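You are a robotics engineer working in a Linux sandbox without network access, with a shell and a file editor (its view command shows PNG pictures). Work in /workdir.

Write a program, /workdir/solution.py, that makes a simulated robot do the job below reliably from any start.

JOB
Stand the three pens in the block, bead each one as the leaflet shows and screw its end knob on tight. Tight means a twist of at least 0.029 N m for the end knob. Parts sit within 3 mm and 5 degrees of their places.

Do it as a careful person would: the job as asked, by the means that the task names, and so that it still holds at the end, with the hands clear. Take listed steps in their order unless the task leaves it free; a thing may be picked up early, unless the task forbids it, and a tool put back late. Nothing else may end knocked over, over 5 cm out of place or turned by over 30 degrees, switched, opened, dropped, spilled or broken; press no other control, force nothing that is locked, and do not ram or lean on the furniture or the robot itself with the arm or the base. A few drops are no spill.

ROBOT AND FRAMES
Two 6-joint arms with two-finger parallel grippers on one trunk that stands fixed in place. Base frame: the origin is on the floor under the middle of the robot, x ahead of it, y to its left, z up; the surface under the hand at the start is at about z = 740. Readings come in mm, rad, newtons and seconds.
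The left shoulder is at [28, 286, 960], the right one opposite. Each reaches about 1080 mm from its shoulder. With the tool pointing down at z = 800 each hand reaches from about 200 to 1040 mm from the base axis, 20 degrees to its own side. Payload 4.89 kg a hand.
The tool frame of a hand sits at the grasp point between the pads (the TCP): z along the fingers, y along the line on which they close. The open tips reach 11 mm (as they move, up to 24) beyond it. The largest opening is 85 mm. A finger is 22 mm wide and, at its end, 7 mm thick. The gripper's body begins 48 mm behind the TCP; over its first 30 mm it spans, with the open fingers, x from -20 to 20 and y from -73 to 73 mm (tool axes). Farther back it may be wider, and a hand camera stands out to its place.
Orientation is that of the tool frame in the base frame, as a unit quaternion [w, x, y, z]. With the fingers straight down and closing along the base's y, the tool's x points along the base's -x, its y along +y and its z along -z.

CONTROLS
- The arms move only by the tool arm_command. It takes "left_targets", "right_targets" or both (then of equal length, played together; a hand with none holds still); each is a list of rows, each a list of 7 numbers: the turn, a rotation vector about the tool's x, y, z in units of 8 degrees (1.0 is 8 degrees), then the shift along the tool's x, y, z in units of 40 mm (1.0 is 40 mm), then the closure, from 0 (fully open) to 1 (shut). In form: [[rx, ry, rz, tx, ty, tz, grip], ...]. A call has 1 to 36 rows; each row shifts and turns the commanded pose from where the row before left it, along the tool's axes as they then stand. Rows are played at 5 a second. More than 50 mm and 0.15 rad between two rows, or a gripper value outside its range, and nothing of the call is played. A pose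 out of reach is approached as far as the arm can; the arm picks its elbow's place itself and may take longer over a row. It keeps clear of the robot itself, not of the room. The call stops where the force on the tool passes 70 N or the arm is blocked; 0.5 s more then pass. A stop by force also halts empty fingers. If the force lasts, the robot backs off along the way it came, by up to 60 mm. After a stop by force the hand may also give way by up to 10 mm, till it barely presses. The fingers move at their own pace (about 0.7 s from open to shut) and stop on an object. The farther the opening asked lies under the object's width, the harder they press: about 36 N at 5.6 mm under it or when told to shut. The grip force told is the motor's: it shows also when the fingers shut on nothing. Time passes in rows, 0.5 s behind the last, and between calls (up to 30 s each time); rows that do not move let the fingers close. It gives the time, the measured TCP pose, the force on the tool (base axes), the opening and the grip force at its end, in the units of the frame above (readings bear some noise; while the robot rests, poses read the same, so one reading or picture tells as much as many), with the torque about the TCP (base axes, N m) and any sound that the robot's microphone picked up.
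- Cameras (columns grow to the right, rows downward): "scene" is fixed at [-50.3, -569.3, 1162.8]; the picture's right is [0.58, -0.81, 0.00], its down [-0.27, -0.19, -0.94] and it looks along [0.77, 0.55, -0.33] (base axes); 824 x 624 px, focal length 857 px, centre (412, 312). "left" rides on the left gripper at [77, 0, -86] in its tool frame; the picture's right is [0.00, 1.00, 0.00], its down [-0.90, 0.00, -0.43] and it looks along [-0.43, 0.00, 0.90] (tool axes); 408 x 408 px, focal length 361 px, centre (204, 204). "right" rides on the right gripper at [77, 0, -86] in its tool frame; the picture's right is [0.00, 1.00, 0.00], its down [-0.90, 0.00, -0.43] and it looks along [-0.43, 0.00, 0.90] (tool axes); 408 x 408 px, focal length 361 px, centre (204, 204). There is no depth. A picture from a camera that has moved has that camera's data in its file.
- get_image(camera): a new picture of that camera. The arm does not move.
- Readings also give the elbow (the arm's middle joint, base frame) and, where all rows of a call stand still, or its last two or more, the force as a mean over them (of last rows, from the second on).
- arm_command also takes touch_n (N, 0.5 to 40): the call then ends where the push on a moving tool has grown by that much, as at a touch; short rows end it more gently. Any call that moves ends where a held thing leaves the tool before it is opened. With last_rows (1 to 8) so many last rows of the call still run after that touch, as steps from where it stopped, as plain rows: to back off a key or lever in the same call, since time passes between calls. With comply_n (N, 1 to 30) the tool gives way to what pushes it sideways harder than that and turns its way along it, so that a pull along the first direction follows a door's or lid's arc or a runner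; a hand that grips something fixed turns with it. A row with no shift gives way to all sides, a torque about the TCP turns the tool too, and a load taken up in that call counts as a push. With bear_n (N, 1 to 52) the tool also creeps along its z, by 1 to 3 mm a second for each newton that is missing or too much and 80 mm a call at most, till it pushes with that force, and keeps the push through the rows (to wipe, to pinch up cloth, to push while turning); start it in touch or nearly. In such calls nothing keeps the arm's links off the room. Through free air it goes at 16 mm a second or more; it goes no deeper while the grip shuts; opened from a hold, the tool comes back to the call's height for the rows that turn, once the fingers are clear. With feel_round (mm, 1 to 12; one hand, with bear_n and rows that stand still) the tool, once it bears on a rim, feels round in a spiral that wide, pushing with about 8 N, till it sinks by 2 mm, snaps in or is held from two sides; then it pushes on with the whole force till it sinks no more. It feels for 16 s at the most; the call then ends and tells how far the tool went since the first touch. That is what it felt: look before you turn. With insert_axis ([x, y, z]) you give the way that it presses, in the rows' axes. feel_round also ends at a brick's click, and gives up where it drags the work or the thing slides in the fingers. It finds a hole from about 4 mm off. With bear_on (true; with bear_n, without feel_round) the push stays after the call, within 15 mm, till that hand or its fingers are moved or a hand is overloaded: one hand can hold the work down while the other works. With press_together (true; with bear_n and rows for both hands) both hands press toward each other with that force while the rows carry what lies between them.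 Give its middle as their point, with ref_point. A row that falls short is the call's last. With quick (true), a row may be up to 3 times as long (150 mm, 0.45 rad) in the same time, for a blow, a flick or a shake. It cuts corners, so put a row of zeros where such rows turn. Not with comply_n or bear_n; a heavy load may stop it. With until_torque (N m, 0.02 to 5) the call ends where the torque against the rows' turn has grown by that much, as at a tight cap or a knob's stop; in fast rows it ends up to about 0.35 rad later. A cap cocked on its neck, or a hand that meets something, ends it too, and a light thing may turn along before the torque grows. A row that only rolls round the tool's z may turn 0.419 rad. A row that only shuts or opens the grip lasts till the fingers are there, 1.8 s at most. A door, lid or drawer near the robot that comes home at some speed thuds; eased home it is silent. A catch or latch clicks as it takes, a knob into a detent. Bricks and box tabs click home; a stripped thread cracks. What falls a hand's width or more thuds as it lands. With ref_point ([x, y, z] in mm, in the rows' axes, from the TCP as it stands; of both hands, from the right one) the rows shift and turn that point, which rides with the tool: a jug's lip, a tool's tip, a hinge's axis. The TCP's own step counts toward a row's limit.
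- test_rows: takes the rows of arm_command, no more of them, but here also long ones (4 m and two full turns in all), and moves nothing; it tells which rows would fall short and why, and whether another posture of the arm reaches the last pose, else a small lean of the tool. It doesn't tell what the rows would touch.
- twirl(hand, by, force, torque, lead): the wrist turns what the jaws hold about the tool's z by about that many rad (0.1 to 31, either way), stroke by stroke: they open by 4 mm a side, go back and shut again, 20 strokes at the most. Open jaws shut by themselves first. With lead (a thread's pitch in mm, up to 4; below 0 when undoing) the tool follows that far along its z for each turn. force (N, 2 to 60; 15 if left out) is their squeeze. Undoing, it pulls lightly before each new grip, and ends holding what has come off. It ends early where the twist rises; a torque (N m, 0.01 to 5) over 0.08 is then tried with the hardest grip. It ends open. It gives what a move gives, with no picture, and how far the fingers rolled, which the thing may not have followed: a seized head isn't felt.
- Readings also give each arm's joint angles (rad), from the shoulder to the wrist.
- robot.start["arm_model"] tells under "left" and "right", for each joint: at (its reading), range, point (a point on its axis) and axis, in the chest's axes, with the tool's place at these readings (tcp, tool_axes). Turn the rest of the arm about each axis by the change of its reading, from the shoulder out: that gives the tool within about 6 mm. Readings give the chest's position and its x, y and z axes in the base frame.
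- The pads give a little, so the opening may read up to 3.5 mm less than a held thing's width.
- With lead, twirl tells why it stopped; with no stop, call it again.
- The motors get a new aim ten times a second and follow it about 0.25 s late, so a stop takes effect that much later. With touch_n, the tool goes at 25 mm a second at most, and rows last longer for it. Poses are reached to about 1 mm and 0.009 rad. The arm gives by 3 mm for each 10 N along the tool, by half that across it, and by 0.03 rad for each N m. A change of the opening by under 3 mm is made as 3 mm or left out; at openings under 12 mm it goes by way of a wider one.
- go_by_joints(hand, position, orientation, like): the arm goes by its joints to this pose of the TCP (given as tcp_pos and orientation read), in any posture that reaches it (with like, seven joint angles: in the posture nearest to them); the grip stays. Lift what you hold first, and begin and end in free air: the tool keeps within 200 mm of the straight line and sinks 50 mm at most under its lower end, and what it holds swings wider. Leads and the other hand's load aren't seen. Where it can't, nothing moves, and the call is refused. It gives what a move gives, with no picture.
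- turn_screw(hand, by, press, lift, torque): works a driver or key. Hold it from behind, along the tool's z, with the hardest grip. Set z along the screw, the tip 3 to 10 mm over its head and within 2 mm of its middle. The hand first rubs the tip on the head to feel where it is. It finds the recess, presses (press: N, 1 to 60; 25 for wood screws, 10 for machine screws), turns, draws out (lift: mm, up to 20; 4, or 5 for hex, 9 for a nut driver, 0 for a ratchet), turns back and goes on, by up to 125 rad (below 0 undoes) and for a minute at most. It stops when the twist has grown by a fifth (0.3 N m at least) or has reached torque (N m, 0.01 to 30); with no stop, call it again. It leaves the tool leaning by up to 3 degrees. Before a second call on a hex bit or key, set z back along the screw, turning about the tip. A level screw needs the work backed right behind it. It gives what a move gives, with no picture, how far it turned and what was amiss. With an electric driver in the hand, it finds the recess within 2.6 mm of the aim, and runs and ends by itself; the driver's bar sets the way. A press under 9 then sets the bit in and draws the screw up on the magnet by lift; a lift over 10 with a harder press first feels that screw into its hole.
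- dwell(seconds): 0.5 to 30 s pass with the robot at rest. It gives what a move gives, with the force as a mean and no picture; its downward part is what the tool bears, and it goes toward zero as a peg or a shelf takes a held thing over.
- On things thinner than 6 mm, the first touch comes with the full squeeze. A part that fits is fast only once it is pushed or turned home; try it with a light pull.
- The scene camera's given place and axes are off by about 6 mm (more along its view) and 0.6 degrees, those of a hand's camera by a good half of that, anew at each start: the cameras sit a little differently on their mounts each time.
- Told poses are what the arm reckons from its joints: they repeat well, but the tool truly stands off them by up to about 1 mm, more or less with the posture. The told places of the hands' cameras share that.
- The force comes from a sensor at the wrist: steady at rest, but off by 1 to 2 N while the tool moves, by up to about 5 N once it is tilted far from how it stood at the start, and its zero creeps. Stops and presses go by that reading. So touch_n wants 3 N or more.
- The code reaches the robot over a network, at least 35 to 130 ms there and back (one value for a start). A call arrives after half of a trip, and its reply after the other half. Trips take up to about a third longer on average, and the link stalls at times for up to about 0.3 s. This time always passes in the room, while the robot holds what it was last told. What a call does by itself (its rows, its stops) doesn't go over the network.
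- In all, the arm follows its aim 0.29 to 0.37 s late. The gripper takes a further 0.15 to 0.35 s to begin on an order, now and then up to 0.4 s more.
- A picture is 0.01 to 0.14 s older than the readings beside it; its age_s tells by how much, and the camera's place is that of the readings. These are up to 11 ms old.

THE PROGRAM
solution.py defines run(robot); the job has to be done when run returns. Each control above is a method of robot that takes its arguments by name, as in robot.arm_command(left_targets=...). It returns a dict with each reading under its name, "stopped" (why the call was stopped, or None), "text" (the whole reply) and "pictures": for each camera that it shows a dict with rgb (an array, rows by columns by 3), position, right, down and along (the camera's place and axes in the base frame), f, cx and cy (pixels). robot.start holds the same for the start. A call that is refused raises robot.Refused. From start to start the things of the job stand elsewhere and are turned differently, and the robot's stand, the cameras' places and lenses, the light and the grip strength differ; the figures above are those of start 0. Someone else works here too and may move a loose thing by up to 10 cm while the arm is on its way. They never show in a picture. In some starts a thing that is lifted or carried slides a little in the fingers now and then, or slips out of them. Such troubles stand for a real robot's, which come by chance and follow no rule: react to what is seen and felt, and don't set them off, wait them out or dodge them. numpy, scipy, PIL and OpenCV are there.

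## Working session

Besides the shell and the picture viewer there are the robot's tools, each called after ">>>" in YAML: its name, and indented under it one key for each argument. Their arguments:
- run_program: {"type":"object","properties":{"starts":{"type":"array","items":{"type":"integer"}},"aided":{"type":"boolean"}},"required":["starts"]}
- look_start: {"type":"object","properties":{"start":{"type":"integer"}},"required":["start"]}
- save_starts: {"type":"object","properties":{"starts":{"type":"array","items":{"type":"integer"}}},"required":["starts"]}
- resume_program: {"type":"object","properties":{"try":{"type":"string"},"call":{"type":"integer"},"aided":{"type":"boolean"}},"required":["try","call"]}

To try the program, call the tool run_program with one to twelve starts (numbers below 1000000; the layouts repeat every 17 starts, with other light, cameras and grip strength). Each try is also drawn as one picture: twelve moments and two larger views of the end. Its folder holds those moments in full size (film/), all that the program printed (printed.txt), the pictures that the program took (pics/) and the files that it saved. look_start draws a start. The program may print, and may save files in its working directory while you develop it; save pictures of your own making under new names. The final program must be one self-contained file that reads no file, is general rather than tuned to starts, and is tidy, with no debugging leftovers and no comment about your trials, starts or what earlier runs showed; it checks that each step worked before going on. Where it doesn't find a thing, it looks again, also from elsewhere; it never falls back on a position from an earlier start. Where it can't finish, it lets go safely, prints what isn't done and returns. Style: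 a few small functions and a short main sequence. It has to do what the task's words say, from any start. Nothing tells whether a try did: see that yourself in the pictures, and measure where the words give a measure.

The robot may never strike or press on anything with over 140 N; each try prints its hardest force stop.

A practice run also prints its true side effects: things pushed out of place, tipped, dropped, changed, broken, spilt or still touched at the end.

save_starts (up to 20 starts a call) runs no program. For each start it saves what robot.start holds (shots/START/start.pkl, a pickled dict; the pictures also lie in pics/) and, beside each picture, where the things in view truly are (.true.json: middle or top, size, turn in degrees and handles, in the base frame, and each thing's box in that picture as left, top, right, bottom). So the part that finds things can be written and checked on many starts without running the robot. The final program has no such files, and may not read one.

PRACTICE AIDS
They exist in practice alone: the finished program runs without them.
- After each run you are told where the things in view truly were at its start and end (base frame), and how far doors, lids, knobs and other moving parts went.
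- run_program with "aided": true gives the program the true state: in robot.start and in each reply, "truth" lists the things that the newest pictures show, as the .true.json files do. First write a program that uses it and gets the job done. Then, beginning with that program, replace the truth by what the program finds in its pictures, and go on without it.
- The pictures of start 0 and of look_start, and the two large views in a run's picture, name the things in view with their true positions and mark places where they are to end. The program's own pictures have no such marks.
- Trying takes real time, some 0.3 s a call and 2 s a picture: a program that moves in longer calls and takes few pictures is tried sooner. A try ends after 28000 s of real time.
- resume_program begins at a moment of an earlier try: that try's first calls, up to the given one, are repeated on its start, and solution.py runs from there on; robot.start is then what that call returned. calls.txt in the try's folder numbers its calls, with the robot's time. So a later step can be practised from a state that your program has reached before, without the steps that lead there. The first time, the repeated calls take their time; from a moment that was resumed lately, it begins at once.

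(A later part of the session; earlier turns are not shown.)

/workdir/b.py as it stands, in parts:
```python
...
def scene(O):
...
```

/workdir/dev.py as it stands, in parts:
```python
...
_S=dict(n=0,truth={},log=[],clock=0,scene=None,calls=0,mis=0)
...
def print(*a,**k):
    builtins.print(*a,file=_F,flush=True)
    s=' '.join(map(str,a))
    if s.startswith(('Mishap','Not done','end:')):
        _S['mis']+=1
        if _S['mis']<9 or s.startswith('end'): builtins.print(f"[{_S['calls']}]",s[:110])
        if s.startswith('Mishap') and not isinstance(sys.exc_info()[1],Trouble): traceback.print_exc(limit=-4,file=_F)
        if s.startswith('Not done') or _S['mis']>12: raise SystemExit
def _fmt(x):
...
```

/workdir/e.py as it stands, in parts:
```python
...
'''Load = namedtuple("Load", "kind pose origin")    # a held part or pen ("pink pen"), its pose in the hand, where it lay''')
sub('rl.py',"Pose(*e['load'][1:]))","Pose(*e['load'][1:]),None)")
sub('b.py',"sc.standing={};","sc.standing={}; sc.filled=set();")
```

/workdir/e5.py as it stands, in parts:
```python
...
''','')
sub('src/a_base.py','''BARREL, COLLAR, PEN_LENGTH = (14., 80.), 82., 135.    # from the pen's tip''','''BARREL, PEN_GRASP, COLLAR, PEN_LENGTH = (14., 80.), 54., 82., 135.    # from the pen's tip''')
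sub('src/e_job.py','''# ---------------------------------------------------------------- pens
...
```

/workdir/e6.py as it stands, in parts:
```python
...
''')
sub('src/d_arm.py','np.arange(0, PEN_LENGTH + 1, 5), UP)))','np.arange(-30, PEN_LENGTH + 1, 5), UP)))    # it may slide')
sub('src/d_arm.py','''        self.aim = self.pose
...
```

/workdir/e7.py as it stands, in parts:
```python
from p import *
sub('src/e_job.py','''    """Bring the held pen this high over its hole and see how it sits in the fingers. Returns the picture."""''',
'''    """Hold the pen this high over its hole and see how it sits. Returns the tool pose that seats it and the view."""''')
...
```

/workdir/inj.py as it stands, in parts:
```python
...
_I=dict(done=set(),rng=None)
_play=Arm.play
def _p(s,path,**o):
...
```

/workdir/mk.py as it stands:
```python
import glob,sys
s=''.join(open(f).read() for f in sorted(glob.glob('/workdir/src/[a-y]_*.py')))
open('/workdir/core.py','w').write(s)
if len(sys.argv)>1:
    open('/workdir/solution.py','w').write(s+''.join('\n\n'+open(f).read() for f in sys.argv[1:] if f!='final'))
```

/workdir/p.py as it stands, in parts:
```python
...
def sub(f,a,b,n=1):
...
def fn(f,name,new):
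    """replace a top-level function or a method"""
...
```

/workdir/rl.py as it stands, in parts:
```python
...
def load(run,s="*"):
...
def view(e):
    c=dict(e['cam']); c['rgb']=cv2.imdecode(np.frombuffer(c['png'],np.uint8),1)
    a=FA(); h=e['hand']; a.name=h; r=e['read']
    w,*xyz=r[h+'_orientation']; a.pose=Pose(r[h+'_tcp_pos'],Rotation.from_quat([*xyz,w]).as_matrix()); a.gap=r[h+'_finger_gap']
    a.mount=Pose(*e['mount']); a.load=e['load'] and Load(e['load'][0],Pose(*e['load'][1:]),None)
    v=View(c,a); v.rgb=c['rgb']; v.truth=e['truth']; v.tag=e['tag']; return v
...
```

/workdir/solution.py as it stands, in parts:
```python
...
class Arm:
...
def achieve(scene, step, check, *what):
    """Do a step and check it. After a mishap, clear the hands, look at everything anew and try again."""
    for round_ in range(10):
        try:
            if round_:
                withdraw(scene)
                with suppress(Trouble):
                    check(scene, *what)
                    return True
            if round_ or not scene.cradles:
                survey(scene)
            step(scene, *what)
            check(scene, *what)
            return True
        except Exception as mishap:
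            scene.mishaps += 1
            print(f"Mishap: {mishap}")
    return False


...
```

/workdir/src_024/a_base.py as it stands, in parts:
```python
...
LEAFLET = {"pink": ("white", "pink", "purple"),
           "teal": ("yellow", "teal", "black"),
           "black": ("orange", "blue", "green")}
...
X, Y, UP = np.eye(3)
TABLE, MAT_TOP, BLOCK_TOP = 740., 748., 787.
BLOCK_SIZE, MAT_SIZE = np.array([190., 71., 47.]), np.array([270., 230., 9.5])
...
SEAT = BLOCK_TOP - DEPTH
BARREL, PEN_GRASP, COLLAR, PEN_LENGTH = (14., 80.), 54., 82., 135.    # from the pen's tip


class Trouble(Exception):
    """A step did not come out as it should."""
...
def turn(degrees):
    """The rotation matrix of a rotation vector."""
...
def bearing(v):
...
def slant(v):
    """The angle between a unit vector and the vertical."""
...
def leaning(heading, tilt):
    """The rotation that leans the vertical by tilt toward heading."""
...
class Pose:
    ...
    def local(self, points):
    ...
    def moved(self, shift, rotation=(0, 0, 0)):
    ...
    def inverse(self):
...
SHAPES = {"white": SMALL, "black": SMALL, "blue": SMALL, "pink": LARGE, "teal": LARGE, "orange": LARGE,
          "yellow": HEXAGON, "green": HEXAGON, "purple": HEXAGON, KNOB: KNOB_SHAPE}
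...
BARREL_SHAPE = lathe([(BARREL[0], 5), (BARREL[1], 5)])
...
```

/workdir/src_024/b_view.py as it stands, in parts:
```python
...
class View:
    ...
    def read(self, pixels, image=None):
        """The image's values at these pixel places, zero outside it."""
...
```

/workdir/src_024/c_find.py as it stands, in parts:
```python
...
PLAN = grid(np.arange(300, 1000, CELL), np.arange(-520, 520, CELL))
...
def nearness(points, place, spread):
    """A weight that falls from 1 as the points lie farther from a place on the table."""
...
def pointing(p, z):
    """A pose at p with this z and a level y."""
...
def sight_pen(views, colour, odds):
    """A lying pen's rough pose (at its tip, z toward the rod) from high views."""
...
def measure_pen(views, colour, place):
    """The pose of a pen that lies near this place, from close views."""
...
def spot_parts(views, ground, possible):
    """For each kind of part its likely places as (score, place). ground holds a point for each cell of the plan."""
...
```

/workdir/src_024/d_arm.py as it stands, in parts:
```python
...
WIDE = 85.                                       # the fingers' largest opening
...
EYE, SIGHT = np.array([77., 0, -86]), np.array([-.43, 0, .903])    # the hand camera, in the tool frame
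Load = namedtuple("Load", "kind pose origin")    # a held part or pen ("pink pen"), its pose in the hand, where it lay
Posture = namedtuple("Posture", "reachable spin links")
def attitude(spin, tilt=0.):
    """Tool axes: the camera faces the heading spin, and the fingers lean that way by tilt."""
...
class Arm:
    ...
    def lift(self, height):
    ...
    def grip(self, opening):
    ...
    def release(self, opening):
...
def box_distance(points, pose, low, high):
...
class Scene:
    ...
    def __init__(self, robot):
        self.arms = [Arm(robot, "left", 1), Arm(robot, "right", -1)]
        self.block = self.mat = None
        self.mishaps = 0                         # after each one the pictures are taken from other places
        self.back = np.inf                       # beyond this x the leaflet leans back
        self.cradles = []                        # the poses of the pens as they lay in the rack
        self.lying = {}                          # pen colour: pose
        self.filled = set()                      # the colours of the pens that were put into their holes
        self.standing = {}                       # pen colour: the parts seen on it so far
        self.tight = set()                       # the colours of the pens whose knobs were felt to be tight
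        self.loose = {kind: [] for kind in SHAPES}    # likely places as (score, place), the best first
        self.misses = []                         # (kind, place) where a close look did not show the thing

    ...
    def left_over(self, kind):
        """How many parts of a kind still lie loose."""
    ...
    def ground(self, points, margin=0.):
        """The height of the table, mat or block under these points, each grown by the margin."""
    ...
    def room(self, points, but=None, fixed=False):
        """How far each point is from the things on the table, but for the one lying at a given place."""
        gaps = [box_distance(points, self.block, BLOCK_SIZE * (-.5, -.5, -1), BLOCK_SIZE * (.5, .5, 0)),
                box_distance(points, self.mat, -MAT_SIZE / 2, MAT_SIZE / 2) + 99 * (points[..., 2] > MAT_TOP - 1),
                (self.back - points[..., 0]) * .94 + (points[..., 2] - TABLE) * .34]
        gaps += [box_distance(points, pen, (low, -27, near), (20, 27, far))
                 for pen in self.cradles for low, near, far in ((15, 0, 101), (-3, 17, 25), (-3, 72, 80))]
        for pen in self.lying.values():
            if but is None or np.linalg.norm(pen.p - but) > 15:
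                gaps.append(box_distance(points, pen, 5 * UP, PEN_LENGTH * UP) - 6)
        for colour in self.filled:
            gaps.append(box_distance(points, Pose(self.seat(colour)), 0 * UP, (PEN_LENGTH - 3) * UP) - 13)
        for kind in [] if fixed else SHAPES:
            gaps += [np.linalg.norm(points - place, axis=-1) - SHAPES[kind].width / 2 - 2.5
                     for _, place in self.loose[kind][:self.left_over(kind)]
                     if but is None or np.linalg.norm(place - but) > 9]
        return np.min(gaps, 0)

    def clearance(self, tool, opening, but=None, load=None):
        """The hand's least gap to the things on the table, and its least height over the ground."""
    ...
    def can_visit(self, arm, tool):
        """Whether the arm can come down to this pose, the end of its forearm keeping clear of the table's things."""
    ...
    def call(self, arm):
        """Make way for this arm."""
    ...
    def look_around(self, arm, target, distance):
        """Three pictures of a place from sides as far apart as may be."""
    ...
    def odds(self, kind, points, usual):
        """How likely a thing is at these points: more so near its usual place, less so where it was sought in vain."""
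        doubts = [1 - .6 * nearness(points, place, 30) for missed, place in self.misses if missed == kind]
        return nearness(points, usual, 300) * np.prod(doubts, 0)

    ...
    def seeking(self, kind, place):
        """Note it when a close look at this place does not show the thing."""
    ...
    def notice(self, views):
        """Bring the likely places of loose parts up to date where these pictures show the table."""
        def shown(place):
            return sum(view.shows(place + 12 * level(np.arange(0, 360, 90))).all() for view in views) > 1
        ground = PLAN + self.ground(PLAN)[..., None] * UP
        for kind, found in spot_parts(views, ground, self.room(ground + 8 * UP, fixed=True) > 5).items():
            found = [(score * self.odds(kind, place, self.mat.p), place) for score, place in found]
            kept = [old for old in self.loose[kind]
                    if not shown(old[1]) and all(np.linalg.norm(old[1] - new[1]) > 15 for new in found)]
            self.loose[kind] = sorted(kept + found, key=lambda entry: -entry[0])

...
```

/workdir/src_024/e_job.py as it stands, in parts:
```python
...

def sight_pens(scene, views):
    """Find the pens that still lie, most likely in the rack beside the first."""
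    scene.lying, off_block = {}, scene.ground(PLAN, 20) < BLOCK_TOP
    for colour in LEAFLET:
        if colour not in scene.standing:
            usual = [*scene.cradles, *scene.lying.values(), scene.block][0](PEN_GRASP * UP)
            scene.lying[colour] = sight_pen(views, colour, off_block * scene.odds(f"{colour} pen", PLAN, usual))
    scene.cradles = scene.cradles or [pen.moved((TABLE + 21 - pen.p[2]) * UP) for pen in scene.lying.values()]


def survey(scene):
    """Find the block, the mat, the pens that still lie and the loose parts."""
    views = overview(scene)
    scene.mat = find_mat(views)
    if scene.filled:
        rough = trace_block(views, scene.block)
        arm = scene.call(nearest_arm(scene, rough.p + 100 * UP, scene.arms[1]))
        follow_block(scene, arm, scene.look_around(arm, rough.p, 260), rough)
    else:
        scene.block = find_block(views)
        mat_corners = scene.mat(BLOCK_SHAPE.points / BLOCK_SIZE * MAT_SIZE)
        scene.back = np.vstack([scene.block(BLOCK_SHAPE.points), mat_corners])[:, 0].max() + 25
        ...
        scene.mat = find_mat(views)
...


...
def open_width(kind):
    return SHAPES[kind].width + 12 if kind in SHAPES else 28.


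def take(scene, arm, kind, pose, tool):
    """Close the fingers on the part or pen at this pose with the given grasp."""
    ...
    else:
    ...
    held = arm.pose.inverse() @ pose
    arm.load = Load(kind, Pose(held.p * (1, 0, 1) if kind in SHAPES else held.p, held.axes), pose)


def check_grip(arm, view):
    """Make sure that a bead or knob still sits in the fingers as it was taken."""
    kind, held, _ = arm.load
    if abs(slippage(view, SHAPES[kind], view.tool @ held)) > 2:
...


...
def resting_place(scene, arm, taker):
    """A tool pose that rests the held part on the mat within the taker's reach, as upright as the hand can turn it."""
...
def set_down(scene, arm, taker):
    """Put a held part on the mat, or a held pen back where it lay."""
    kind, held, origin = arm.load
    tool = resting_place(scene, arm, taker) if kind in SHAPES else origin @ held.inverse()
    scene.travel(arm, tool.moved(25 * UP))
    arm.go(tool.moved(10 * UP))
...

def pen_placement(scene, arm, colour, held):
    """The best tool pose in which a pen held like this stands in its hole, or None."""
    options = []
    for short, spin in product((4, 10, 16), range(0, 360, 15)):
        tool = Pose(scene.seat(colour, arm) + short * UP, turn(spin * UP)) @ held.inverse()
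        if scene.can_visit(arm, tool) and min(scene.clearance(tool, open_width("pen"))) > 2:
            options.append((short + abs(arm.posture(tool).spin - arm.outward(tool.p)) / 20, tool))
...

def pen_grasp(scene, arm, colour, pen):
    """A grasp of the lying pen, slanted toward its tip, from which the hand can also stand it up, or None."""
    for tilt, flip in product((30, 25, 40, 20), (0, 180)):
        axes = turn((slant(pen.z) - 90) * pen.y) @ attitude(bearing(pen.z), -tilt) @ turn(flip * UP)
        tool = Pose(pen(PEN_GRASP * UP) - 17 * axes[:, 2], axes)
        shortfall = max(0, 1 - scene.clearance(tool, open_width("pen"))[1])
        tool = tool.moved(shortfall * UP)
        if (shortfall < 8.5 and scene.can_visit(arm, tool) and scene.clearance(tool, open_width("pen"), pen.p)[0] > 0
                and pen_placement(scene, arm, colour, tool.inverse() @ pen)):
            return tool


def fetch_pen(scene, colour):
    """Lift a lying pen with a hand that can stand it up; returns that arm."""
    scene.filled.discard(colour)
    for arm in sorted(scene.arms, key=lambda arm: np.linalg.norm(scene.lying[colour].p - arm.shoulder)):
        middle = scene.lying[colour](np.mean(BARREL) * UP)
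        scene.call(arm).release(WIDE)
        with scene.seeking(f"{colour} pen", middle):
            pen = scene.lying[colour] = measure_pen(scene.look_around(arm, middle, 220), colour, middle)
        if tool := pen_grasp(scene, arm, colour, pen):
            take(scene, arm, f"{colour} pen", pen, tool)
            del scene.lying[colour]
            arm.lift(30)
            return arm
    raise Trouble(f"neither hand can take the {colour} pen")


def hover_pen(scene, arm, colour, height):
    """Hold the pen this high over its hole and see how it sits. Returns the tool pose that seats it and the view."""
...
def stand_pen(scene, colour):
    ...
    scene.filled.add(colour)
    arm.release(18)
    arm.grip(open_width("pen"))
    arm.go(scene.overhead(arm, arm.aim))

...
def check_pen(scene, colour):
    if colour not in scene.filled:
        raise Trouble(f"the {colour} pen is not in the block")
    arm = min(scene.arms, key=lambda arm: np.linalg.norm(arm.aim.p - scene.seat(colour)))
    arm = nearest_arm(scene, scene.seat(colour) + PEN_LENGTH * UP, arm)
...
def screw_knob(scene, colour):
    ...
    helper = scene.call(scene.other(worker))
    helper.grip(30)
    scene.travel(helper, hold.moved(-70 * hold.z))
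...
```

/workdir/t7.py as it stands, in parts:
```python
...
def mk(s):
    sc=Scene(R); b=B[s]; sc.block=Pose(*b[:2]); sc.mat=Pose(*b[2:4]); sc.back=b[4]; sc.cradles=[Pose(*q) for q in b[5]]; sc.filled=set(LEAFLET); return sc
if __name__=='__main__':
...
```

```bash
cd /workdir && cat > e_.py <<'EOF'
from p import *
D,J='src/d_arm.py','src/e_job.py'
sub(D,'''Load = namedtuple("Load", "kind pose origin")    # a held part or pen ("pink pen"), its pose in the hand, where it lay''',
'''Load = namedtuple("Load", "kind pose")           # a held part or pen ("pink pen") and its pose in the hand''')
sub(D,'''        self.back = np.inf                       # beyond this x the leaflet leans back
        self.cradles = []                        # the poses of the pens as they lay in the rack
        self.lying = {}                          # pen colour: pose
        self.filled = set()                      # the colours of the pens that were put into their holes
''','''        self.back = np.inf                       # the leaflet, which leans back, stands beyond this x
        self.cradles = {}                        # pen colour: its pose as it lay in the rack
        self.lying = {}                          # pen colour: its pose now
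        self.filled = set()                      # the colours of the pens that may be in their holes
''')
sub(D,'''                box_distance(points, self.mat, -MAT_SIZE / 2, MAT_SIZE / 2) + 99 * (points[..., 2] > MAT_TOP - 1),
                (self.back - points[..., 0]) * .94 + (points[..., 2] - TABLE) * .34]
        gaps += [box_distance(points, pen, (low, -27, near), (20, 27, far))
                 for pen in self.cradles for low, near, far in ((15, 0, 101), (-3, 17, 25), (-3, 72, 80))]
        for pen in self.lying.values():
            if but is None or np.linalg.norm(pen.p - but) > 15:
                gaps.append(box_distance(points, pen, 5 * UP, PEN_LENGTH * UP) - 6)
''','''                box_distance(points, self.mat, -MAT_SIZE / 2, MAT_SIZE / 2) + 99 * (points[..., 2] > MAT_TOP - 1)]
        back = self.back if but is None else max(self.back, but[0] + 10)
        gaps.append((back - points[..., 0]) * .94 + (points[..., 2] - TABLE) * .34)
        gaps += [box_distance(points, pen, (low, -27, near), (20, 27, far))
                 for pen in self.cradles.values() for low, near, far in ((15, 0, 101), (-3, 17, 25), (-3, 72, 80))]
        gaps += [box_distance(points, pen, 5 * UP, PEN_LENGTH * UP) - 6 for pen in self.lying.values()]
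''')
sub(D,'''        return nearness(points, usual, 300) * np.prod(doubts, 0)''',
'''        astray = (points[..., 0] > self.back) | (self.ground(points, 20) == BLOCK_TOP) & (kind not in SHAPES)
        return nearness(points, usual, 300) * np.prod(doubts, 0) * np.where(astray, .4, 1)''')
sub(D,'''        for kind, found in spot_parts(views, ground, self.room(ground + 8 * UP, fixed=True) > 5).items():''',
'''        possible = self.room(ground + 8 * UP, but=(self.back + 120) * X, fixed=True) > 5
        for kind, found in spot_parts(views, ground, possible).items():''')
fn(J,'sight_pens','''
def sight_pens(scene, views):
    """Find the pens that still lie, most likely in the rack beside the first."""
    scene.lying = {}
    for colour in LEAFLET:
        if colour not in scene.standing:
            usual = [*scene.cradles.values(), *scene.lying.values(), scene.block][0](PEN_GRASP * UP)
            scene.lying[colour] = sight_pen(views, colour, scene.odds(f"{colour} pen", PLAN, usual))
    scene.cradles = scene.cradles or {colour: pen.moved(3 * UP) for colour, pen in scene.lying.items()}
''')
sub(J,'''    if scene.filled:
        rough''','''    if scene.cradles:
        rough''')
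sub(J,'''    return SHAPES[kind].width + 12 if kind in SHAPES else 28.''','''    return SHAPES[kind].width + 12 if kind in SHAPES else BARREL_SHAPE.width + 8''')
sub(J,'''held.p, held.axes), pose)''','''held.p, held.axes))''')
sub(J,'kind, held, _ = arm.load','kind, held = arm.load',0)
sub(J,'''    """Put a held part on the mat, or a held pen back where it lay."""
    kind, held, origin = arm.load
    tool = resting_place(scene, arm, taker) if kind in SHAPES else origin @ held.inverse()
''','''    """Put a held part on the mat, or a held pen back into the rack."""
    kind, held = arm.load
    tool = resting_place(scene, arm, taker) if kind in SHAPES else scene.cradles[kind.split()[0]] @ held.inverse()
''')
sub(J,'min(scene.clearance(tool, open_width("pen"))) > 2','min(scene.clearance(tool, CLEAR_OF_PEN)) > 2')
sub(J,'''    arm.release(18)
    arm.grip(open_width("pen"))
''','''    arm.release(open_width("pen"))
    arm.grip(CLEAR_OF_PEN)
''')
sub(J,'''pens

def pen_placement''','''pens

CLEAR_OF_PEN = 28.                               # the opening with which fingers pass by a standing pen's barrel


def pen_placement''')
sub(J,'helper.grip(30)','helper.grip(CLEAR_OF_PEN)')
fn(J,'pen_grasp','''
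def pen_grasp(scene, arm, colour, pen):
    """A grasp, slanted toward the tip, for standing a lying pen up; else one to bring it to the rack; else None."""
    options, far_end = [], max(pen.p, pen(PEN_LENGTH * UP), key=lambda end: end[0])
    for place, tilt, flip in product((PEN_GRASP, 62, 70, 44, 32, 20), (30, 25, 40, 20, 0, -20), (0, 180)):
        axes = turn((slant(pen.z) - 90) * pen.y) @ attitude(bearing(pen.z), -tilt) @ turn(flip * UP)
        tool = Pose(pen(place * UP) - 17 * axes[:, 2], axes)
        shortfall = max(0, 1 - scene.clearance(tool, open_width("pen"))[1])
        tool = tool.moved(shortfall * UP)
        room, held = scene.clearance(tool, open_width("pen"), but=far_end)[0], tool.inverse() @ pen
        if shortfall < 7 and room > -4 and scene.can_visit(arm, tool):
            if shortfall < 2 and room > 0 and tilt > 0 and pen_placement(scene, arm, colour, held):
                return tool
            if scene.can_visit(arm, scene.cradles[colour] @ held.inverse()):
                options.append((shortfall + 2 * max(0, 5 - room) + abs(place - PEN_GRASP) / 20, tool))
    return min(options, key=lambda option: option[0], default=(0, None))[1]
''')
fn(J,'fetch_pen','''
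def fetch_pen(scene, colour):
    """Lift a lying pen; returns the arm that holds it."""
    scene.filled.discard(colour)
    middle = scene.lying.pop(colour)(np.mean(BARREL) * UP)
    for arm in sorted(scene.arms, key=lambda arm: np.linalg.norm(middle - arm.shoulder)):
        scene.call(arm).release(WIDE)
        with scene.seeking(f"{colour} pen", middle):
            pen = measure_pen(scene.look_around(arm, middle, 220), colour, middle)
        if np.linalg.norm(pen.p - scene.cradles[colour].p) < 10 and pen.z @ scene.cradles[colour].z > .99:
            scene.cradles[colour] = pen
        if tool := pen_grasp(scene, arm, colour, pen):
            take(scene, arm, f"{colour} pen", pen, tool)
            arm.lift(30)
            return arm
    raise Trouble(f"neither hand can take the {colour} pen")
''')
sub(J,'''    if colour not in scene.filled:
        raise Trouble(f"the {colour} pen is not in the block")
''','''    if not scene.cradles:
        raise Trouble("the table is not surveyed")
    scene.filled.add(colour)
''')
sub('rl.py',"Pose(*e['load'][1:]),None)","Pose(*e['load'][1:]))")
sub('t7.py',"sc.cradles=[Pose(*q) for q in b[5]]","sc.cradles=dict(zip(LEAFLET,[Pose(*q) for q in b[5]]))")
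EOF
python e_.py && python mk.py && cat t11.py
```

```text
import rl,sys,glob,re
from t7 import *
import core
for f in sorted(glob.glob('runs/02[12]_start*')):
    r,s=map(int,re.findall(r'\d+',f)); D=rl.load(r,s); T=open(f+'/log.txt').read()
    last={h:[e for e in D.values() if e['hand']==h][-1]['mount'] for h in('left','right')}
    for e in D.values(): e['mount']=last[e['hand']]
    n=int(re.search(r'pic(\d+)\]? !?heart_side',T)[1]); V=[rl.view(D[t]) for t in range(1,n+1)]
    sc=mk(s%17); sc.filled=set()
    votes=[]
    patch = grid(np.linspace(-5, 5, 5), np.linspace(-4, 4, 5)).reshape(-1, 3)[:, [0, 2, 1]] - [0, 35.5, 22]
    for pose in (sc.block, sc.block.moved(0, 180 * UP)):
        vv=[]
        for view in V:
            spots = pose(np.array([patch, patch + 35 * X, patch - 35 * X]))
            if unit(view.eye - spots[0, 0]) @ -pose.y > .2 and view.shows(spots).all():
                heart, *beside = np.median(view.colours(spots)[..., 0], 1); vv.append(round(float(heart-min(beside)),1))
        votes.append(vv)
    out=[]
    sc.cradles=[]; sight_pens(sc,V[:8]); sc.notice(V[:8])
    like=cv2.blur(likeness(mosaic(V[:8],758),'black'),(3,3)); od=(sc.ground(PLAN,20)<BLOCK_TOP)*sc.odds('',PLAN,sc.cradles[0](54*UP))
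    def score(axes):
        line = sum(shifted(like, axes[:, 0] * t) for t in np.linspace(-28, 28, 8)) / 8
        beside = np.maximum(shifted(line, 13 * axes[:, 1]), shifted(line, -13 * axes[:, 1]))
        return od*(line - beside - .15 * (shifted(like, 40 * axes[:, 0]) + shifted(like, -40 * axes[:, 0])))
    M=np.max([score(turn(h*UP)) for h in range(0,180,3)],0); d=np.linalg.norm((PLAN-sc.cradles[2](47*UP))[...,:2],axis=-1)
    votes=(round(float(M[d<15].max()),2),round(float(M[d>40].max()),2),PLAN[d>40][M[d>40].argmax()][:2]-sc.block.p[:2])
    TP=[np.array(t['centre']) for v in V[:8] for t in v.truth if t['name']=='beadable pen']
    for c,pen in zip(LEAFLET,sc.cradles):
        sc.lying[c]=pen
        err=min(np.linalg.norm(pen(67.5*UP)-q) for q in TP)
        for arm in sc.arms:
            if tool:=pen_grasp(sc,arm,c,pen):
                pl=pen_placement(sc,arm,c,tool.inverse()@pen); out.append(f"{err:.0f}{arm.name[0]}{180-slant(tool.z):.0f} z{arm.posture(pl).links[2][0][2]:.0f}+{(pl@tool.inverse()@pen).p[2]-SEAT:.0f}"); break
        else: out.append(f'{err:.0f} NONE')
        del sc.lying[c]; sc.filled.add(c)
    TB=[np.array(t['centre']) for v in V[:8] for t in v.truth if 'bead' in t['name'] or 'knob' in t['name']]
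    bad=[k for k in SHAPES if not sc.loose[k] or min(np.hypot(*(sc.loose[k][0][1]-q)[:2]) for q in TB)>7]
    print(s,votes,out,bad)
```

```bash
cd /workdir && cat > t13.py <<'EOF'
import rl,sys,glob,re
from t7 import *
from multiprocessing import Pool
def job(f):
    r,s=map(int,re.findall(r'\d+',f)); D=rl.load(r,s)
    last={h:[e for e in D.values() if e['hand']==h][-1]['mount'] for h in('left','right')}
    for e in D.values(): e['mount']=last[e['hand']]
    V=[rl.view(D[t]) for t in range(1,9)]
    sc=mk(s%17); sc.filled=set(); out=[]
    sc.cradles={}; sight_pens(sc,V); sc.notice(V)
    TP=[np.array(t['centre']) for v in V for t in v.truth if t['name']=='beadable pen']
    for c,pen in sc.cradles.items():
        del sc.lying[c]
        err=min(np.linalg.norm(pen(67.5*UP)-q) for q in TP)
        for arm in sc.arms:
            if tool:=pen_grasp(sc,arm,c,pen):
                pl=pen_placement(sc,arm,c,tool.inverse()@pen); out.append(f"{err:.0f}{arm.name[0]}{180-slant(tool.z):.0f}@{pen.local(tool(17*UP))[2]:.0f}{'' if pl else 'X'}"); break
        else: out.append(f'{err:.0f} NONE')
        sc.filled.add(c)
    TB=[np.array(t['centre']) for v in V for t in v.truth if 'bead' in t['name'] or 'knob' in t['name']]
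    bad=[k for k in SHAPES if len(sc.loose[k])<sc.left_over(k) or max(min(np.hypot(*(p-q)[:2]) for q in TB) for _,p in sc.loose[k][:sc.left_over(k)])>7]
    far={k:[(round(float(a),3),int(p[0]-sc.back)) for a,p in v if p[0]>sc.back][:1] for k,v in sc.loose.items()}
    return (r,s,out,bad,{k:v[0] for k,v in far.items() if v and v[0][0]>.012})
for x in Pool(2).imap(job,sorted(glob.glob('runs/02[124]_start*'))): print(*x)
EOF
time python t13.py
```

```text
21 1 ['4l30@54', '2l30@54', '1l30@54'] [] {}
21 10 ['2l30@54', '1l30@54', '3l30@54'] [] {}
21 11 ['3l30@54', '1l30@54', '3l30@54'] [] {}
21 4 ['0l30@54', '3l30@54', '2l30@54'] [] {}
21 5 ['3l30@54', '2l30@54', '2l30@54'] [] {}
21 6 ['1l30@54', '1l30@54', '3l30@54'] [] {}
21 7 ['3l30@54', '2l30@54', '0l30@54'] [] {}
21 8 ['2l30@54', '2l30@54', '2l30@54'] [] {}
22 12 ['2l30@54', '2l30@54', '1l30@54'] [] {}
22 13 ['2l30@54', '1l30@54', '1l30@54'] [] {}
22 14 ['2l30@54', '1l30@54', '2l30@54'] [] {}
22 15 ['3l25@54', '3l25@54', '2l25@54'] [] {}
22 16 ['37l30@54', '4l30@54', '2l30@54'] [] {}
22 17 ['2l30@54', '1l30@54', '1l30@54'] [] {}
22 19 ['3l30@54', '3l30@54', '1l30@54'] [] {}
22 20 ['3l30@54', '3l30@54', '3l30@54'] [] {}
22 22 ['3l30@54', '1l30@54', '2l30@54'] [] {}
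22 9 ['1l30@54', '1l30@54', '1l30@54'] [] {}
24 15 ['3l25@54', '3l25@54', '2l25@54'] [] {}
24 16 ['37l30@54', '3l30@54', '2l30@54'] [] {}
24 26 ['3l30@54', '3l30@54', '1l30@54'] [] {}
24 30 ['1l30@54', '1l30@54', '3l30@54'] [] {}
24 32 ['4l25@54', '1l25@54', '1l25@54'] [] {}
24 33 ['4l30@54', '5l30@54', '2l30@54'] [] {}
24 35 ['3l30@54', '3l30@54', '5l30@54'] ['white'] {}
24 38 ['2l30@54', '3l30@54', '1l30@54'] [] {}
24 40 ['1l30@54', '1l30@54', '1l30@54'] [] {}
24 41 ['2l30@54', '2l30@54', '2l30@54'] [] {}
24 42 ['3l30@54', '2l30@54', '1l30@54'] [] {}
24 44 ['2l30@54', '1l30@54', '1l30@54'] [] {}
real	1m15.475s
user	2m5.068s
sys	0m5.242s
```

```bash
cd /workdir && cat > e_.py <<'EOF'
from p import *
D,J='src/d_arm.py','src/e_job.py'
sub(J,'''        if np.linalg.norm(pen.p - scene.cradles[colour].p) < 10 and pen.z @ scene.cradles[colour].z > .99:
''','''        if np.linalg.norm(pen(BARREL_MIDDLE) - cradle(BARREL_MIDDLE)) < 8 and abs(pen.z @ cradle.z) > .99:
''')
sub(J,'''    middle = scene.lying.pop(colour)(np.mean(BARREL) * UP)
''','''    middle, cradle = scene.lying.pop(colour)(BARREL_MIDDLE), scene.cradles[colour]
''')
sub('src/a_base.py','''# from the pen's tip
''','''# from the pen's tip
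BARREL_MIDDLE = np.mean(BARREL) * UP
''')
EOF
python e_.py && python mk.py && cat > t14.py <<'EOF'
import rl,sys,glob,re
from t7 import *
for s in range(8):
    T=open(f'runs/025_start{s}/log.txt').read()
    P=lambda m: pointing(np.array(eval(m[0])),leaning(float(m[2]),float(m[1]))@UP)
    ms=[m for m in re.findall(r'measure_pen P\((\[.*?\]) sl([\d.]+) b(-?\d+)\)',T)]
    sc=mk(s); sc.filled=set(); sc.cradles=dict(zip(LEAFLET,[P(m).moved(3*UP) for m in re.findall(r'sight_pen P\((\[.*?\]) sl([\d.]+) b(-?\d+)\)',T)[:3]]))
    c='black' if s in(2,7) else 'pink'
    if c=='pink': sc.lying={k:sc.cradles[k] for k in('teal','black')}
    else: sc.filled={'pink','teal'}
    pen=P(ms[-1]); out=[]
    for arm in sc.arms:
        t=time.time()
        if tool:=pen_grasp(sc,arm,c,pen):
            pl=pen_placement(sc,arm,c,tool.inverse()@pen); out.append(f"{arm.name[0]}{180-slant(tool.z):.0f}@{pen.local(tool(17*UP)).round(1)}{'' if pl else 'X'} room {sc.clearance(tool,18,pen(135*UP))[0]:.1f}")
        out.append('%.1fs'%(time.time()-t))
    print(s,pen.p,out)
EOF
python t14.py
```

```text
0 [774.1 -15.2 744.7] ['l0@[-3.2  0.  54. ]X room 17.3', '0.3s', 'r20@[-6.5  0.  54. ]X room 11.6', '0.3s']
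1 [730.2   9.9 792.5] ['l0@[-2.7  0.  54. ]X room 1.0', '0.3s', 'r20@[-5.9  0.  54. ]X room 1.0', '0.3s']
2 [554.9 185.1 744.9] ['l20@[-6.3 -0.  32. ]X room 4.7', '0.3s', 'r20@[-6.3 -0.  32. ]X room 4.7', '0.3s']
3 [913.6 148.4 746.4] ['0.3s', '0.3s']
4 [616.6 200.8 747.3] ['0.3s', '0.3s']
5 [673.5 224.  768.4] ['l10@[-0.  0. 44.]X room -3.7', '0.4s', '0.3s']
6 [525.5 232.6 760.4] ['l30@[-0. -0. 54.] room 1.4', '0.4s', 'r20@[-0. -0. 54.] room 3.5', '0.1s']
7 [658.6 287.6 761.2] ['l30@[ 0. -0. 44.] room 3.1', '0.5s', '0.4s']
```

```bash
cd /workdir && python - <<'EOF'
s=open('dev.py').read()
s=s.replace("if s.startswith('Not done') or _S['mis']>12: raise SystemExit","if not _S.get('inj') and (s.startswith('Not done') or _S['mis']>12): raise SystemExit")
s=s.replace("if _S['mis']<9 or s.startswith('end')","if _S['mis']<9 and not _S.get('inj') or s.startswith(('end','Not'))")
open('dev.py','w').write(s)
s=open('inj.py').read()
s=s.replace("_play=Arm.play","_S['inj']=1\n_play=Arm.play").replace("<.67","<.8")
open('inj.py','w').write(s)
EOF
python mk.py dev.py inj.py && sed -i 's/for round_ in range(10):/for round_ in range(6):/' solution.py && python -c "import solution" && rm -f log.txt
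```

```text
(no output)
```

>>> run_program:
  starts: [0,2,5,8,9,10,11,12]
  aided: true

```text
start 0: the program ran to its end; ended at 1069 s after 473 calls; force stops 0; side effects: none; picture: runs/026_start0/film.png
truly, at the start (base frame, mm): pen block middle [653.0, -18.0, 763.0], turned 166.0 degrees; beadable pen middle [674.0, 267.0, 761.0], turned -95.0 degrees; small bead middle [631.0, -261.0, 755.0], turned -70.0 degrees; large bead middle [495.0, -174.0, 757.0], turned 115.0 degrees; hexagon bead middle [581.0, -282.0, 755.0], turned 91.0 degrees; beadable pen middle [669.0, 214.0, 761.0], turned -95.0 degrees; hexagon bead middle [651.0, -120.0, 755.0], turned -128.0 degrees; large bead middle [581.0, -222.0, 757.0], turned 91.0 degrees; small bead middle [495.0, -213.0, 755.0], turned -108.0 degrees; beadable pen middle [679.0, 319.0, 761.0], turned -95.0 degrees; large bead middle [516.0, -273.0, 757.0], turned 33.0 degrees; small bead middle [567.0, -90.0, 748.0], turned 106.0 degrees; hexagon bead middle [494.0, -128.0, 755.0], turned -160.0 degrees; end knob middle [460.0, -163.0, 755.0], turned 91.0 degrees; end knob middle [461.0, -223.0, 755.0], turned 91.0 degrees; end knob middle [461.0, -283.0, 755.0], turned 91.0 degrees
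truly, at the end (base frame, mm): pen block middle [653.0, -18.0, 763.0], turned 166.0 degrees; beadable pen middle [813.0, -48.0, 745.0], turned -120.0 degrees; small bead middle [631.0, -261.0, 755.0], turned -70.0 degrees; large bead middle [495.0, -174.0, 757.0], turned 115.0 degrees; hexagon bead middle [581.0, -282.0, 755.0], turned 91.0 degrees; beadable pen middle [654.0, -18.0, 814.0], turned -109.0 degrees; hexagon bead middle [651.0, -120.0, 755.0], turned -128.0 degrees; large bead middle [581.0, -222.0, 757.0], turned 91.0 degrees; small bead middle [495.0, -213.0, 755.0], turned -108.0 degrees; beadable pen middle [593.0, -2.0, 814.0], turned -165.0 degrees; large bead middle [516.0, -273.0, 757.0], turned 33.0 degrees; small bead middle [567.0, -90.0, 748.0], turned 106.0 degrees; hexagon bead middle [494.0, -128.0, 755.0], turned -160.0 degrees; end knob middle [460.0, -163.0, 755.0], turned 91.0 degrees; end knob middle [461.0, -223.0, 755.0], turned 91.0 degrees; end knob middle [461.0, -283.0, 755.0], turned 91.0 degrees
[303] Not done: stand the pink pen in the block.
[473] end: clock 1069.2 calls 473 pics 168 cpu 60 tight 0

start 2: the program ran to its end; ended at 651 s after 291 calls; force stops 0; side effects: none; picture: runs/026_start2/film.png
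truly, at the start (base frame, mm): pen block middle [553.0, 67.0, 763.0], turned 40.0 degrees; beadable pen middle [548.0, 295.0, 761.0], turned -62.0 degrees; small bead middle [618.0, -279.0, 755.0], turned 86.0 degrees; large bead middle [512.0, -119.0, 757.0], turned 164.0 degrees; hexagon bead middle [558.0, -275.0, 755.0], turned 86.0 degrees; beadable pen middle [573.0, 248.0, 761.0], turned -62.0 degrees; hexagon bead middle [590.0, -173.0, 755.0], turned 130.0 degrees; large bead middle [561.0, -215.0, 757.0], turned 86.0 degrees; small bead middle [502.0, -212.0, 755.0], turned 86.0 degrees; beadable pen middle [523.0, 341.0, 761.0], turned -62.0 degrees; large bead middle [522.0, -279.0, 757.0], turned -30.0 degrees; small bead middle [396.0, -98.0, 747.0], turned -73.0 degrees; hexagon bead middle [476.0, -264.0, 755.0], turned 40.0 degrees; end knob middle [445.0, -148.0, 755.0], turned 86.0 degrees; end knob middle [442.0, -208.0, 755.0], turned 86.0 degrees; end knob middle [438.0, -268.0, 755.0], turned 86.0 degrees
truly, at the end (base frame, mm): pen block middle [553.0, 66.0, 763.0], turned 40.0 degrees; beadable pen middle [506.0, 27.0, 814.0], turned -130.0 degrees; small bead middle [618.0, -279.0, 755.0], turned 86.0 degrees; large bead middle [512.0, -119.0, 757.0], turned 164.0 degrees; hexagon bead middle [558.0, -275.0, 755.0], turned 86.0 degrees; beadable pen middle [553.0, 67.0, 814.0], turned 112.0 degrees; hexagon bead middle [590.0, -173.0, 755.0], turned 130.0 degrees; large bead middle [561.0, -215.0, 757.0], turned 86.0 degrees; small bead middle [502.0, -212.0, 755.0], turned 86.0 degrees; beadable pen middle [601.0, 107.0, 814.0], turned -41.0 degrees; large bead middle [522.0, -279.0, 757.0], turned -30.0 degrees; small bead middle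 [396.0, -98.0, 747.0], turned -73.0 degrees; hexagon bead middle [476.0, -264.0, 755.0], turned 40.0 degrees; end knob middle [445.0, -148.0, 755.0], turned 86.0 degrees; end knob middle [442.0, -208.0, 755.0], turned 86.0 degrees; end knob middle [438.0, -268.0, 755.0], turned 86.0 degrees
[291] end: clock 651.3 calls 291 pics 102 cpu 29 tight 0

start 5: the program ran to its end; ended at 851 s after 379 calls; force stops 0; side effects: none; picture: runs/026_start5/film.png
truly, at the start (base frame, mm): pen block middle [760.0, 93.0, 763.0], turned -128.0 degrees; beadable pen middle [739.0, 296.0, 761.0], turned -80.0 degrees; small bead middle [734.0, -190.0, 755.0], turned -145.0 degrees; large bead middle [639.0, -51.0, 757.0], turned -88.0 degrees; hexagon bead middle [682.0, -224.0, 755.0], turned 88.0 degrees; beadable pen middle [749.0, 243.0, 761.0], turned -80.0 degrees; hexagon bead middle [674.0, -84.0, 755.0], turned -170.0 degrees; large bead middle [685.0, -164.0, 757.0], turned 88.0 degrees; small bead middle [653.0, -166.0, 755.0], turned -171.0 degrees; beadable pen middle [730.0, 347.0, 761.0], turned -80.0 degrees; large bead middle [609.0, -215.0, 757.0], turned -67.0 degrees; small bead middle [700.0, -23.0, 747.0], turned 177.0 degrees; hexagon bead middle [757.0, -22.0, 747.0], turned 173.0 degrees; end knob middle [567.0, -99.0, 755.0], turned 88.0 degrees; end knob middle [565.0, -159.0, 755.0], turned 88.0 degrees; end knob middle [562.0, -219.0, 755.0], turned 88.0 degrees
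truly, at the end (base frame, mm): pen block middle [760.0, 93.0, 763.0], turned -128.0 degrees; beadable pen middle [751.0, 153.0, 745.0], turned -47.0 degrees; small bead middle [734.0, -190.0, 755.0], turned -145.0 degrees; large bead middle [639.0, -51.0, 757.0], turned -88.0 degrees; hexagon bead middle [682.0, -224.0, 755.0], turned 88.0 degrees; beadable pen middle [760.0, 92.0, 814.0], turned -84.0 degrees; hexagon bead middle [674.0, -84.0, 755.0], turned -170.0 degrees; large bead middle [685.0, -164.0, 757.0], turned 88.0 degrees; small bead middle [653.0, -166.0, 755.0], turned -171.0 degrees; beadable pen middle [723.0, 43.0, 814.0], turned -66.0 degrees; large bead middle [609.0, -215.0, 757.0], turned -67.0 degrees; small bead middle [700.0, -23.0, 747.0], turned 177.0 degrees; hexagon bead middle [757.0, -22.0, 747.0], turned 173.0 degrees; end knob middle [567.0, -99.0, 755.0], turned 88.0 degrees; end knob middle [565.0, -159.0, 755.0], turned 88.0 degrees; end knob middle [562.0, -219.0, 755.0], turned 88.0 degrees
[321] Not done: stand the pink pen in the block.
[379] end: clock 851.2 calls 379 pics 138 cpu 50 tight 0

start 8: the program ran to its end; ended at 638 s after 297 calls; force stops 0; side effects: none; picture: runs/026_start8/film.png
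truly, at the start (base frame, mm): pen block middle [614.0, -48.0, 763.0], turned -15.0 degrees; beadable pen middle [622.0, 187.0, 761.0], turned -89.0 degrees; small bead middle [668.0, -378.0, 755.0], turned 90.0 degrees; large bead middle [555.0, -222.0, 757.0], turned -89.0 degrees; hexagon bead middle [608.0, -378.0, 755.0], turned 90.0 degrees; beadable pen middle [623.0, 134.0, 761.0], turned -89.0 degrees; hexagon bead middle [467.0, -196.0, 749.0], turned 179.0 degrees; large bead middle [608.0, -318.0, 757.0], turned 90.0 degrees; small bead middle [548.0, -318.0, 755.0], turned 90.0 degrees; beadable pen middle [622.0, 239.0, 761.0], turned -89.0 degrees; large bead middle [568.0, -382.0, 757.0], turned 71.0 degrees; small bead middle [590.0, -230.0, 755.0], turned -174.0 degrees; hexagon bead middle [651.0, -192.0, 749.0], turned 176.0 degrees; end knob middle [488.0, -258.0, 755.0], turned 90.0 degrees; end knob middle [488.0, -318.0, 755.0], turned 90.0 degrees; end knob middle [488.0, -378.0, 755.0], turned 90.0 degrees
truly, at the end (base frame, mm): pen block middle [613.0, -49.0, 763.0], turned -15.0 degrees; beadable pen middle [553.0, -33.0, 814.0], turned -165.0 degrees; small bead middle [668.0, -378.0, 755.0], turned 90.0 degrees; large bead middle [555.0, -222.0, 757.0], turned -89.0 degrees; hexagon bead middle [608.0, -378.0, 755.0], turned 90.0 degrees; beadable pen middle [614.0, -48.0, 814.0], turned -172.0 degrees; hexagon bead middle [467.0, -196.0, 749.0], turned 179.0 degrees; large bead middle [608.0, -318.0, 757.0], turned 90.0 degrees; small bead middle [548.0, -318.0, 755.0], turned 90.0 degrees; beadable pen middle [673.0, -64.0, 814.0], turned -133.0 degrees; large bead middle [568.0, -382.0, 757.0], turned 71.0 degrees; small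 bead middle [590.0, -230.0, 755.0], turned -174.0 degrees; hexagon bead middle [651.0, -192.0, 749.0], turned 176.0 degrees; end knob middle [488.0, -258.0, 755.0], turned 90.0 degrees; end knob middle [488.0, -318.0, 755.0], turned 90.0 degrees; end knob middle [488.0, -378.0, 755.0], turned 90.0 degrees
[297] end: clock 638.3 calls 297 pics 102 cpu 30 tight 0

start 9: the program ran to its end; ended at 548 s after 247 calls; force stops 0; side effects: none; picture: runs/026_start9/film.png
truly, at the start (base frame, mm): pen block middle [664.0, -29.0, 763.0], turned 180.0 degrees; beadable pen middle [676.0, 184.0, 761.0], turned -68.0 degrees; small bead middle [686.0, -378.0, 755.0], turned 85.0 degrees; large bead middle [498.0, -197.0, 757.0], turned -171.0 degrees; hexagon bead middle [615.0, -376.0, 755.0], turned 144.0 degrees; beadable pen middle [696.0, 135.0, 761.0], turned -68.0 degrees; hexagon bead middle [699.0, -220.0, 755.0], turned -106.0 degrees; large bead middle [632.0, -313.0, 757.0], turned 85.0 degrees; small bead middle [478.0, -328.0, 755.0], turned -60.0 degrees; beadable pen middle [656.0, 232.0, 761.0], turned -68.0 degrees; large bead middle [543.0, -351.0, 757.0], turned -149.0 degrees; small bead middle [551.0, -231.0, 755.0], turned -24.0 degrees; hexagon bead middle [692.0, -318.0, 755.0], turned 85.0 degrees; end knob middle [518.0, -243.0, 755.0], turned 85.0 degrees; end knob middle [513.0, -302.0, 755.0], turned 85.0 degrees; end knob middle [507.0, -362.0, 755.0], turned 85.0 degrees
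truly, at the end (base frame, mm): pen block middle [662.0, -29.0, 763.0], turned 179.0 degrees; beadable pen middle [724.0, -31.0, 814.0], turned -128.0 degrees; small bead middle [686.0, -378.0, 755.0], turned 85.0 degrees; large bead middle [498.0, -197.0, 757.0], turned -171.0 degrees; hexagon bead middle [615.0, -376.0, 755.0], turned 144.0 degrees; beadable pen middle [662.0, -29.0, 814.0], turned -109.0 degrees; hexagon bead middle [699.0, -220.0, 755.0], turned -106.0 degrees; large bead middle [632.0, -313.0, 757.0], turned 85.0 degrees; small bead middle [478.0, -328.0, 755.0], turned -60.0 degrees; beadable pen middle [600.0, -29.0, 814.0], turned -39.0 degrees; large bead middle [543.0, -351.0, 757.0], turned -149.0 degrees; small bead middle [551.0, -231.0, 755.0], turned -24.0 degrees; hexagon bead middle [692.0, -318.0, 755.0], turned 85.0 degrees; end knob middle [518.0, -243.0, 755.0], turned 85.0 degrees; end knob middle [513.0, -302.0, 755.0], turned 85.0 degrees; end knob middle [507.0, -362.0, 755.0], turned 85.0 degrees
[247] end: clock 547.5 calls 247 pics 81 cpu 23 tight 0

start 10: the program ran to its end; ended at 629 s after 294 calls; force stops 0; side effects: none; picture: runs/026_start10/film.png
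truly, at the start (base frame, mm): pen block middle [608.0, -77.0, 763.0], turned 37.0 degrees; beadable pen middle [590.0, 139.0, 761.0], turned -121.0 degrees; small bead middle [586.0, -360.0, 755.0], turned 180.0 degrees; large bead middle [598.0, -150.0, 750.0], turned 7.0 degrees; hexagon bead middle [556.0, -369.0, 755.0], turned 89.0 degrees; beadable pen middle [563.0, 94.0, 761.0], turned -121.0 degrees; hexagon bead middle [469.0, -298.0, 755.0], turned -99.0 degrees; large bead middle [557.0, -309.0, 757.0], turned 89.0 degrees; small bead middle [383.0, -222.0, 747.0], turned -73.0 degrees; beadable pen middle [617.0, 183.0, 761.0], turned -121.0 degrees; large bead middle [471.0, -374.0, 757.0], turned 29.0 degrees; small bead middle [471.0, -199.0, 755.0], turned -71.0 degrees; hexagon bead middle [607.0, -271.0, 755.0], turned 66.0 degrees; end knob middle [438.0, -247.0, 755.0], turned 89.0 degrees; end knob middle [437.0, -307.0, 755.0], turned 89.0 degrees; end knob middle [436.0, -367.0, 755.0], turned 89.0 degrees
truly, at the end (base frame, mm): pen block middle [609.0, -77.0, 763.0], turned 37.0 degrees; beadable pen middle [559.0, -114.0, 814.0], turned -134.0 degrees; small bead middle [586.0, -360.0, 755.0], turned 180.0 degrees; large bead middle [598.0, -150.0, 750.0], turned 7.0 degrees; hexagon bead middle [556.0, -369.0, 755.0], turned 89.0 degrees; beadable pen middle [609.0, -77.0, 814.0], turned 18.0 degrees; hexagon bead middle [469.0, -298.0, 755.0], turned -99.0 degrees; large bead middle [557.0, -309.0, 757.0], turned 89.0 degrees; small bead middle [383.0, -222.0, 747.0], turned -73.0 degrees; beadable pen middle [658.0, -40.0, 814.0], turned -126.0 degrees; large bead middle [471.0, -374.0, 757.0], turned 29.0 degrees; small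 bead middle [471.0, -199.0, 755.0], turned -71.0 degrees; hexagon bead middle [607.0, -271.0, 755.0], turned 66.0 degrees; end knob middle [438.0, -247.0, 755.0], turned 89.0 degrees; end knob middle [437.0, -307.0, 755.0], turned 89.0 degrees; end knob middle [436.0, -367.0, 755.0], turned 89.0 degrees
[294] end: clock 628.9 calls 294 pics 101 cpu 29 tight 0

start 11: the program ran to its end; ended at 1199 s after 557 calls; force stops 0; side effects: none; picture: runs/026_start11/film.png
truly, at the start (base frame, mm): pen block middle [729.0, -69.0, 763.0], turned 35.0 degrees; beadable pen middle [676.0, 129.0, 761.0], turned -109.0 degrees; small bead middle [654.0, -334.0, 755.0], turned 160.0 degrees; large bead middle [712.0, -255.0, 757.0], turned 86.0 degrees; hexagon bead middle [703.0, -375.0, 755.0], turned 86.0 degrees; beadable pen middle [659.0, 79.0, 761.0], turned -109.0 degrees; hexagon bead middle [771.0, -233.0, 755.0], turned 40.0 degrees; large bead middle [584.0, -269.0, 757.0], turned 92.0 degrees; small bead middle [544.0, -196.0, 747.0], turned 134.0 degrees; beadable pen middle [693.0, 179.0, 761.0], turned -109.0 degrees; large bead middle [548.0, -351.0, 757.0], turned -17.0 degrees; small bead middle [762.0, -277.0, 755.0], turned 119.0 degrees; hexagon bead middle [631.0, -287.0, 755.0], turned -62.0 degrees; end knob middle [627.0, -181.0, 747.0], turned 63.0 degrees; end knob middle [588.0, -306.0, 755.0], turned 86.0 degrees; end knob middle [583.0, -366.0, 755.0], turned 86.0 degrees
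truly, at the end (base frame, mm): pen block middle [729.0, -70.0, 763.0], turned 36.0 degrees; beadable pen middle [678.0, -105.0, 814.0], turned -45.0 degrees; small bead middle [654.0, -334.0, 755.0], turned 160.0 degrees; large bead middle [712.0, -255.0, 757.0], turned 86.0 degrees; hexagon bead middle [703.0, -375.0, 755.0], turned 86.0 degrees; beadable pen middle [729.0, -69.0, 814.0], turned 71.0 degrees; hexagon bead middle [771.0, -233.0, 755.0], turned 40.0 degrees; large bead middle [584.0, -269.0, 757.0], turned 92.0 degrees; small bead middle [544.0, -196.0, 747.0], turned 134.0 degrees; beadable pen middle [779.0, -33.0, 814.0], turned -161.0 degrees; large bead middle [548.0, -351.0, 757.0], turned -17.0 degrees; small bead middle [762.0, -277.0, 755.0], turned 119.0 degrees; hexagon bead middle [631.0, -287.0, 755.0], turned -62.0 degrees; end knob middle [627.0, -181.0, 747.0], turned 63.0 degrees; end knob middle [588.0, -306.0, 755.0], turned 86.0 degrees; end knob middle [583.0, -366.0, 755.0], turned 86.0 degrees
[557] end: clock 1199.2 calls 557 pics 189 cpu 67 tight 0

start 12: the program ran to its end; ended at 761 s after 353 calls; force stops 0; side effects: none; picture: runs/026_start12/film.png
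truly, at the start (base frame, mm): pen block middle [683.0, 15.0, 763.0], turned -31.0 degrees; beadable pen middle [696.0, 236.0, 761.0], turned -84.0 degrees; small bead middle [659.0, -253.0, 755.0], turned -132.0 degrees; large bead middle [595.0, -112.0, 757.0], turned 94.0 degrees; hexagon bead middle [477.0, -244.0, 747.0], turned -109.0 degrees; beadable pen middle [701.0, 183.0, 761.0], turned -84.0 degrees; hexagon bead middle [513.0, -202.0, 755.0], turned -139.0 degrees; large bead middle [670.0, -210.0, 757.0], turned 93.0 degrees; small bead middle [610.0, -213.0, 755.0], turned 93.0 degrees; beadable pen middle [691.0, 288.0, 761.0], turned -84.0 degrees; large bead middle [612.0, -273.0, 757.0], turned 93.0 degrees; small bead middle [538.0, -126.0, 755.0], turned -74.0 degrees; hexagon bead middle [719.0, -177.0, 755.0], turned -161.0 degrees; end knob middle [547.0, -156.0, 755.0], turned 93.0 degrees; end knob middle [550.0, -216.0, 755.0], turned 93.0 degrees; end knob middle [552.0, -276.0, 755.0], turned 93.0 degrees
truly, at the end (base frame, mm): pen block middle [682.0, 15.0, 763.0], turned -31.0 degrees; beadable pen middle [630.0, 48.0, 814.0], turned -150.0 degrees; small bead middle [659.0, -253.0, 755.0], turned -132.0 degrees; large bead middle [595.0, -112.0, 757.0], turned 94.0 degrees; hexagon bead middle [477.0, -244.0, 747.0], turned -109.0 degrees; beadable pen middle [683.0, 16.0, 814.0], turned -19.0 degrees; hexagon bead middle [513.0, -202.0, 755.0], turned -139.0 degrees; large bead middle [670.0, -210.0, 757.0], turned 93.0 degrees; small bead middle [610.0, -213.0, 755.0], turned 93.0 degrees; beadable pen middle [735.0, -15.0, 814.0], turned -131.0 degrees; large bead middle [612.0, -273.0, 757.0], turned 93.0 degrees;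 small bead middle [538.0, -126.0, 755.0], turned -74.0 degrees; hexagon bead middle [719.0, -177.0, 755.0], turned -161.0 degrees; end knob middle [547.0, -156.0, 755.0], turned 93.0 degrees; end knob middle [550.0, -216.0, 755.0], turned 93.0 degrees; end knob middle [552.0, -276.0, 755.0], turned 93.0 degrees
[353] end: clock 761.0 calls 353 pics 119 cpu 38 tight 0
```

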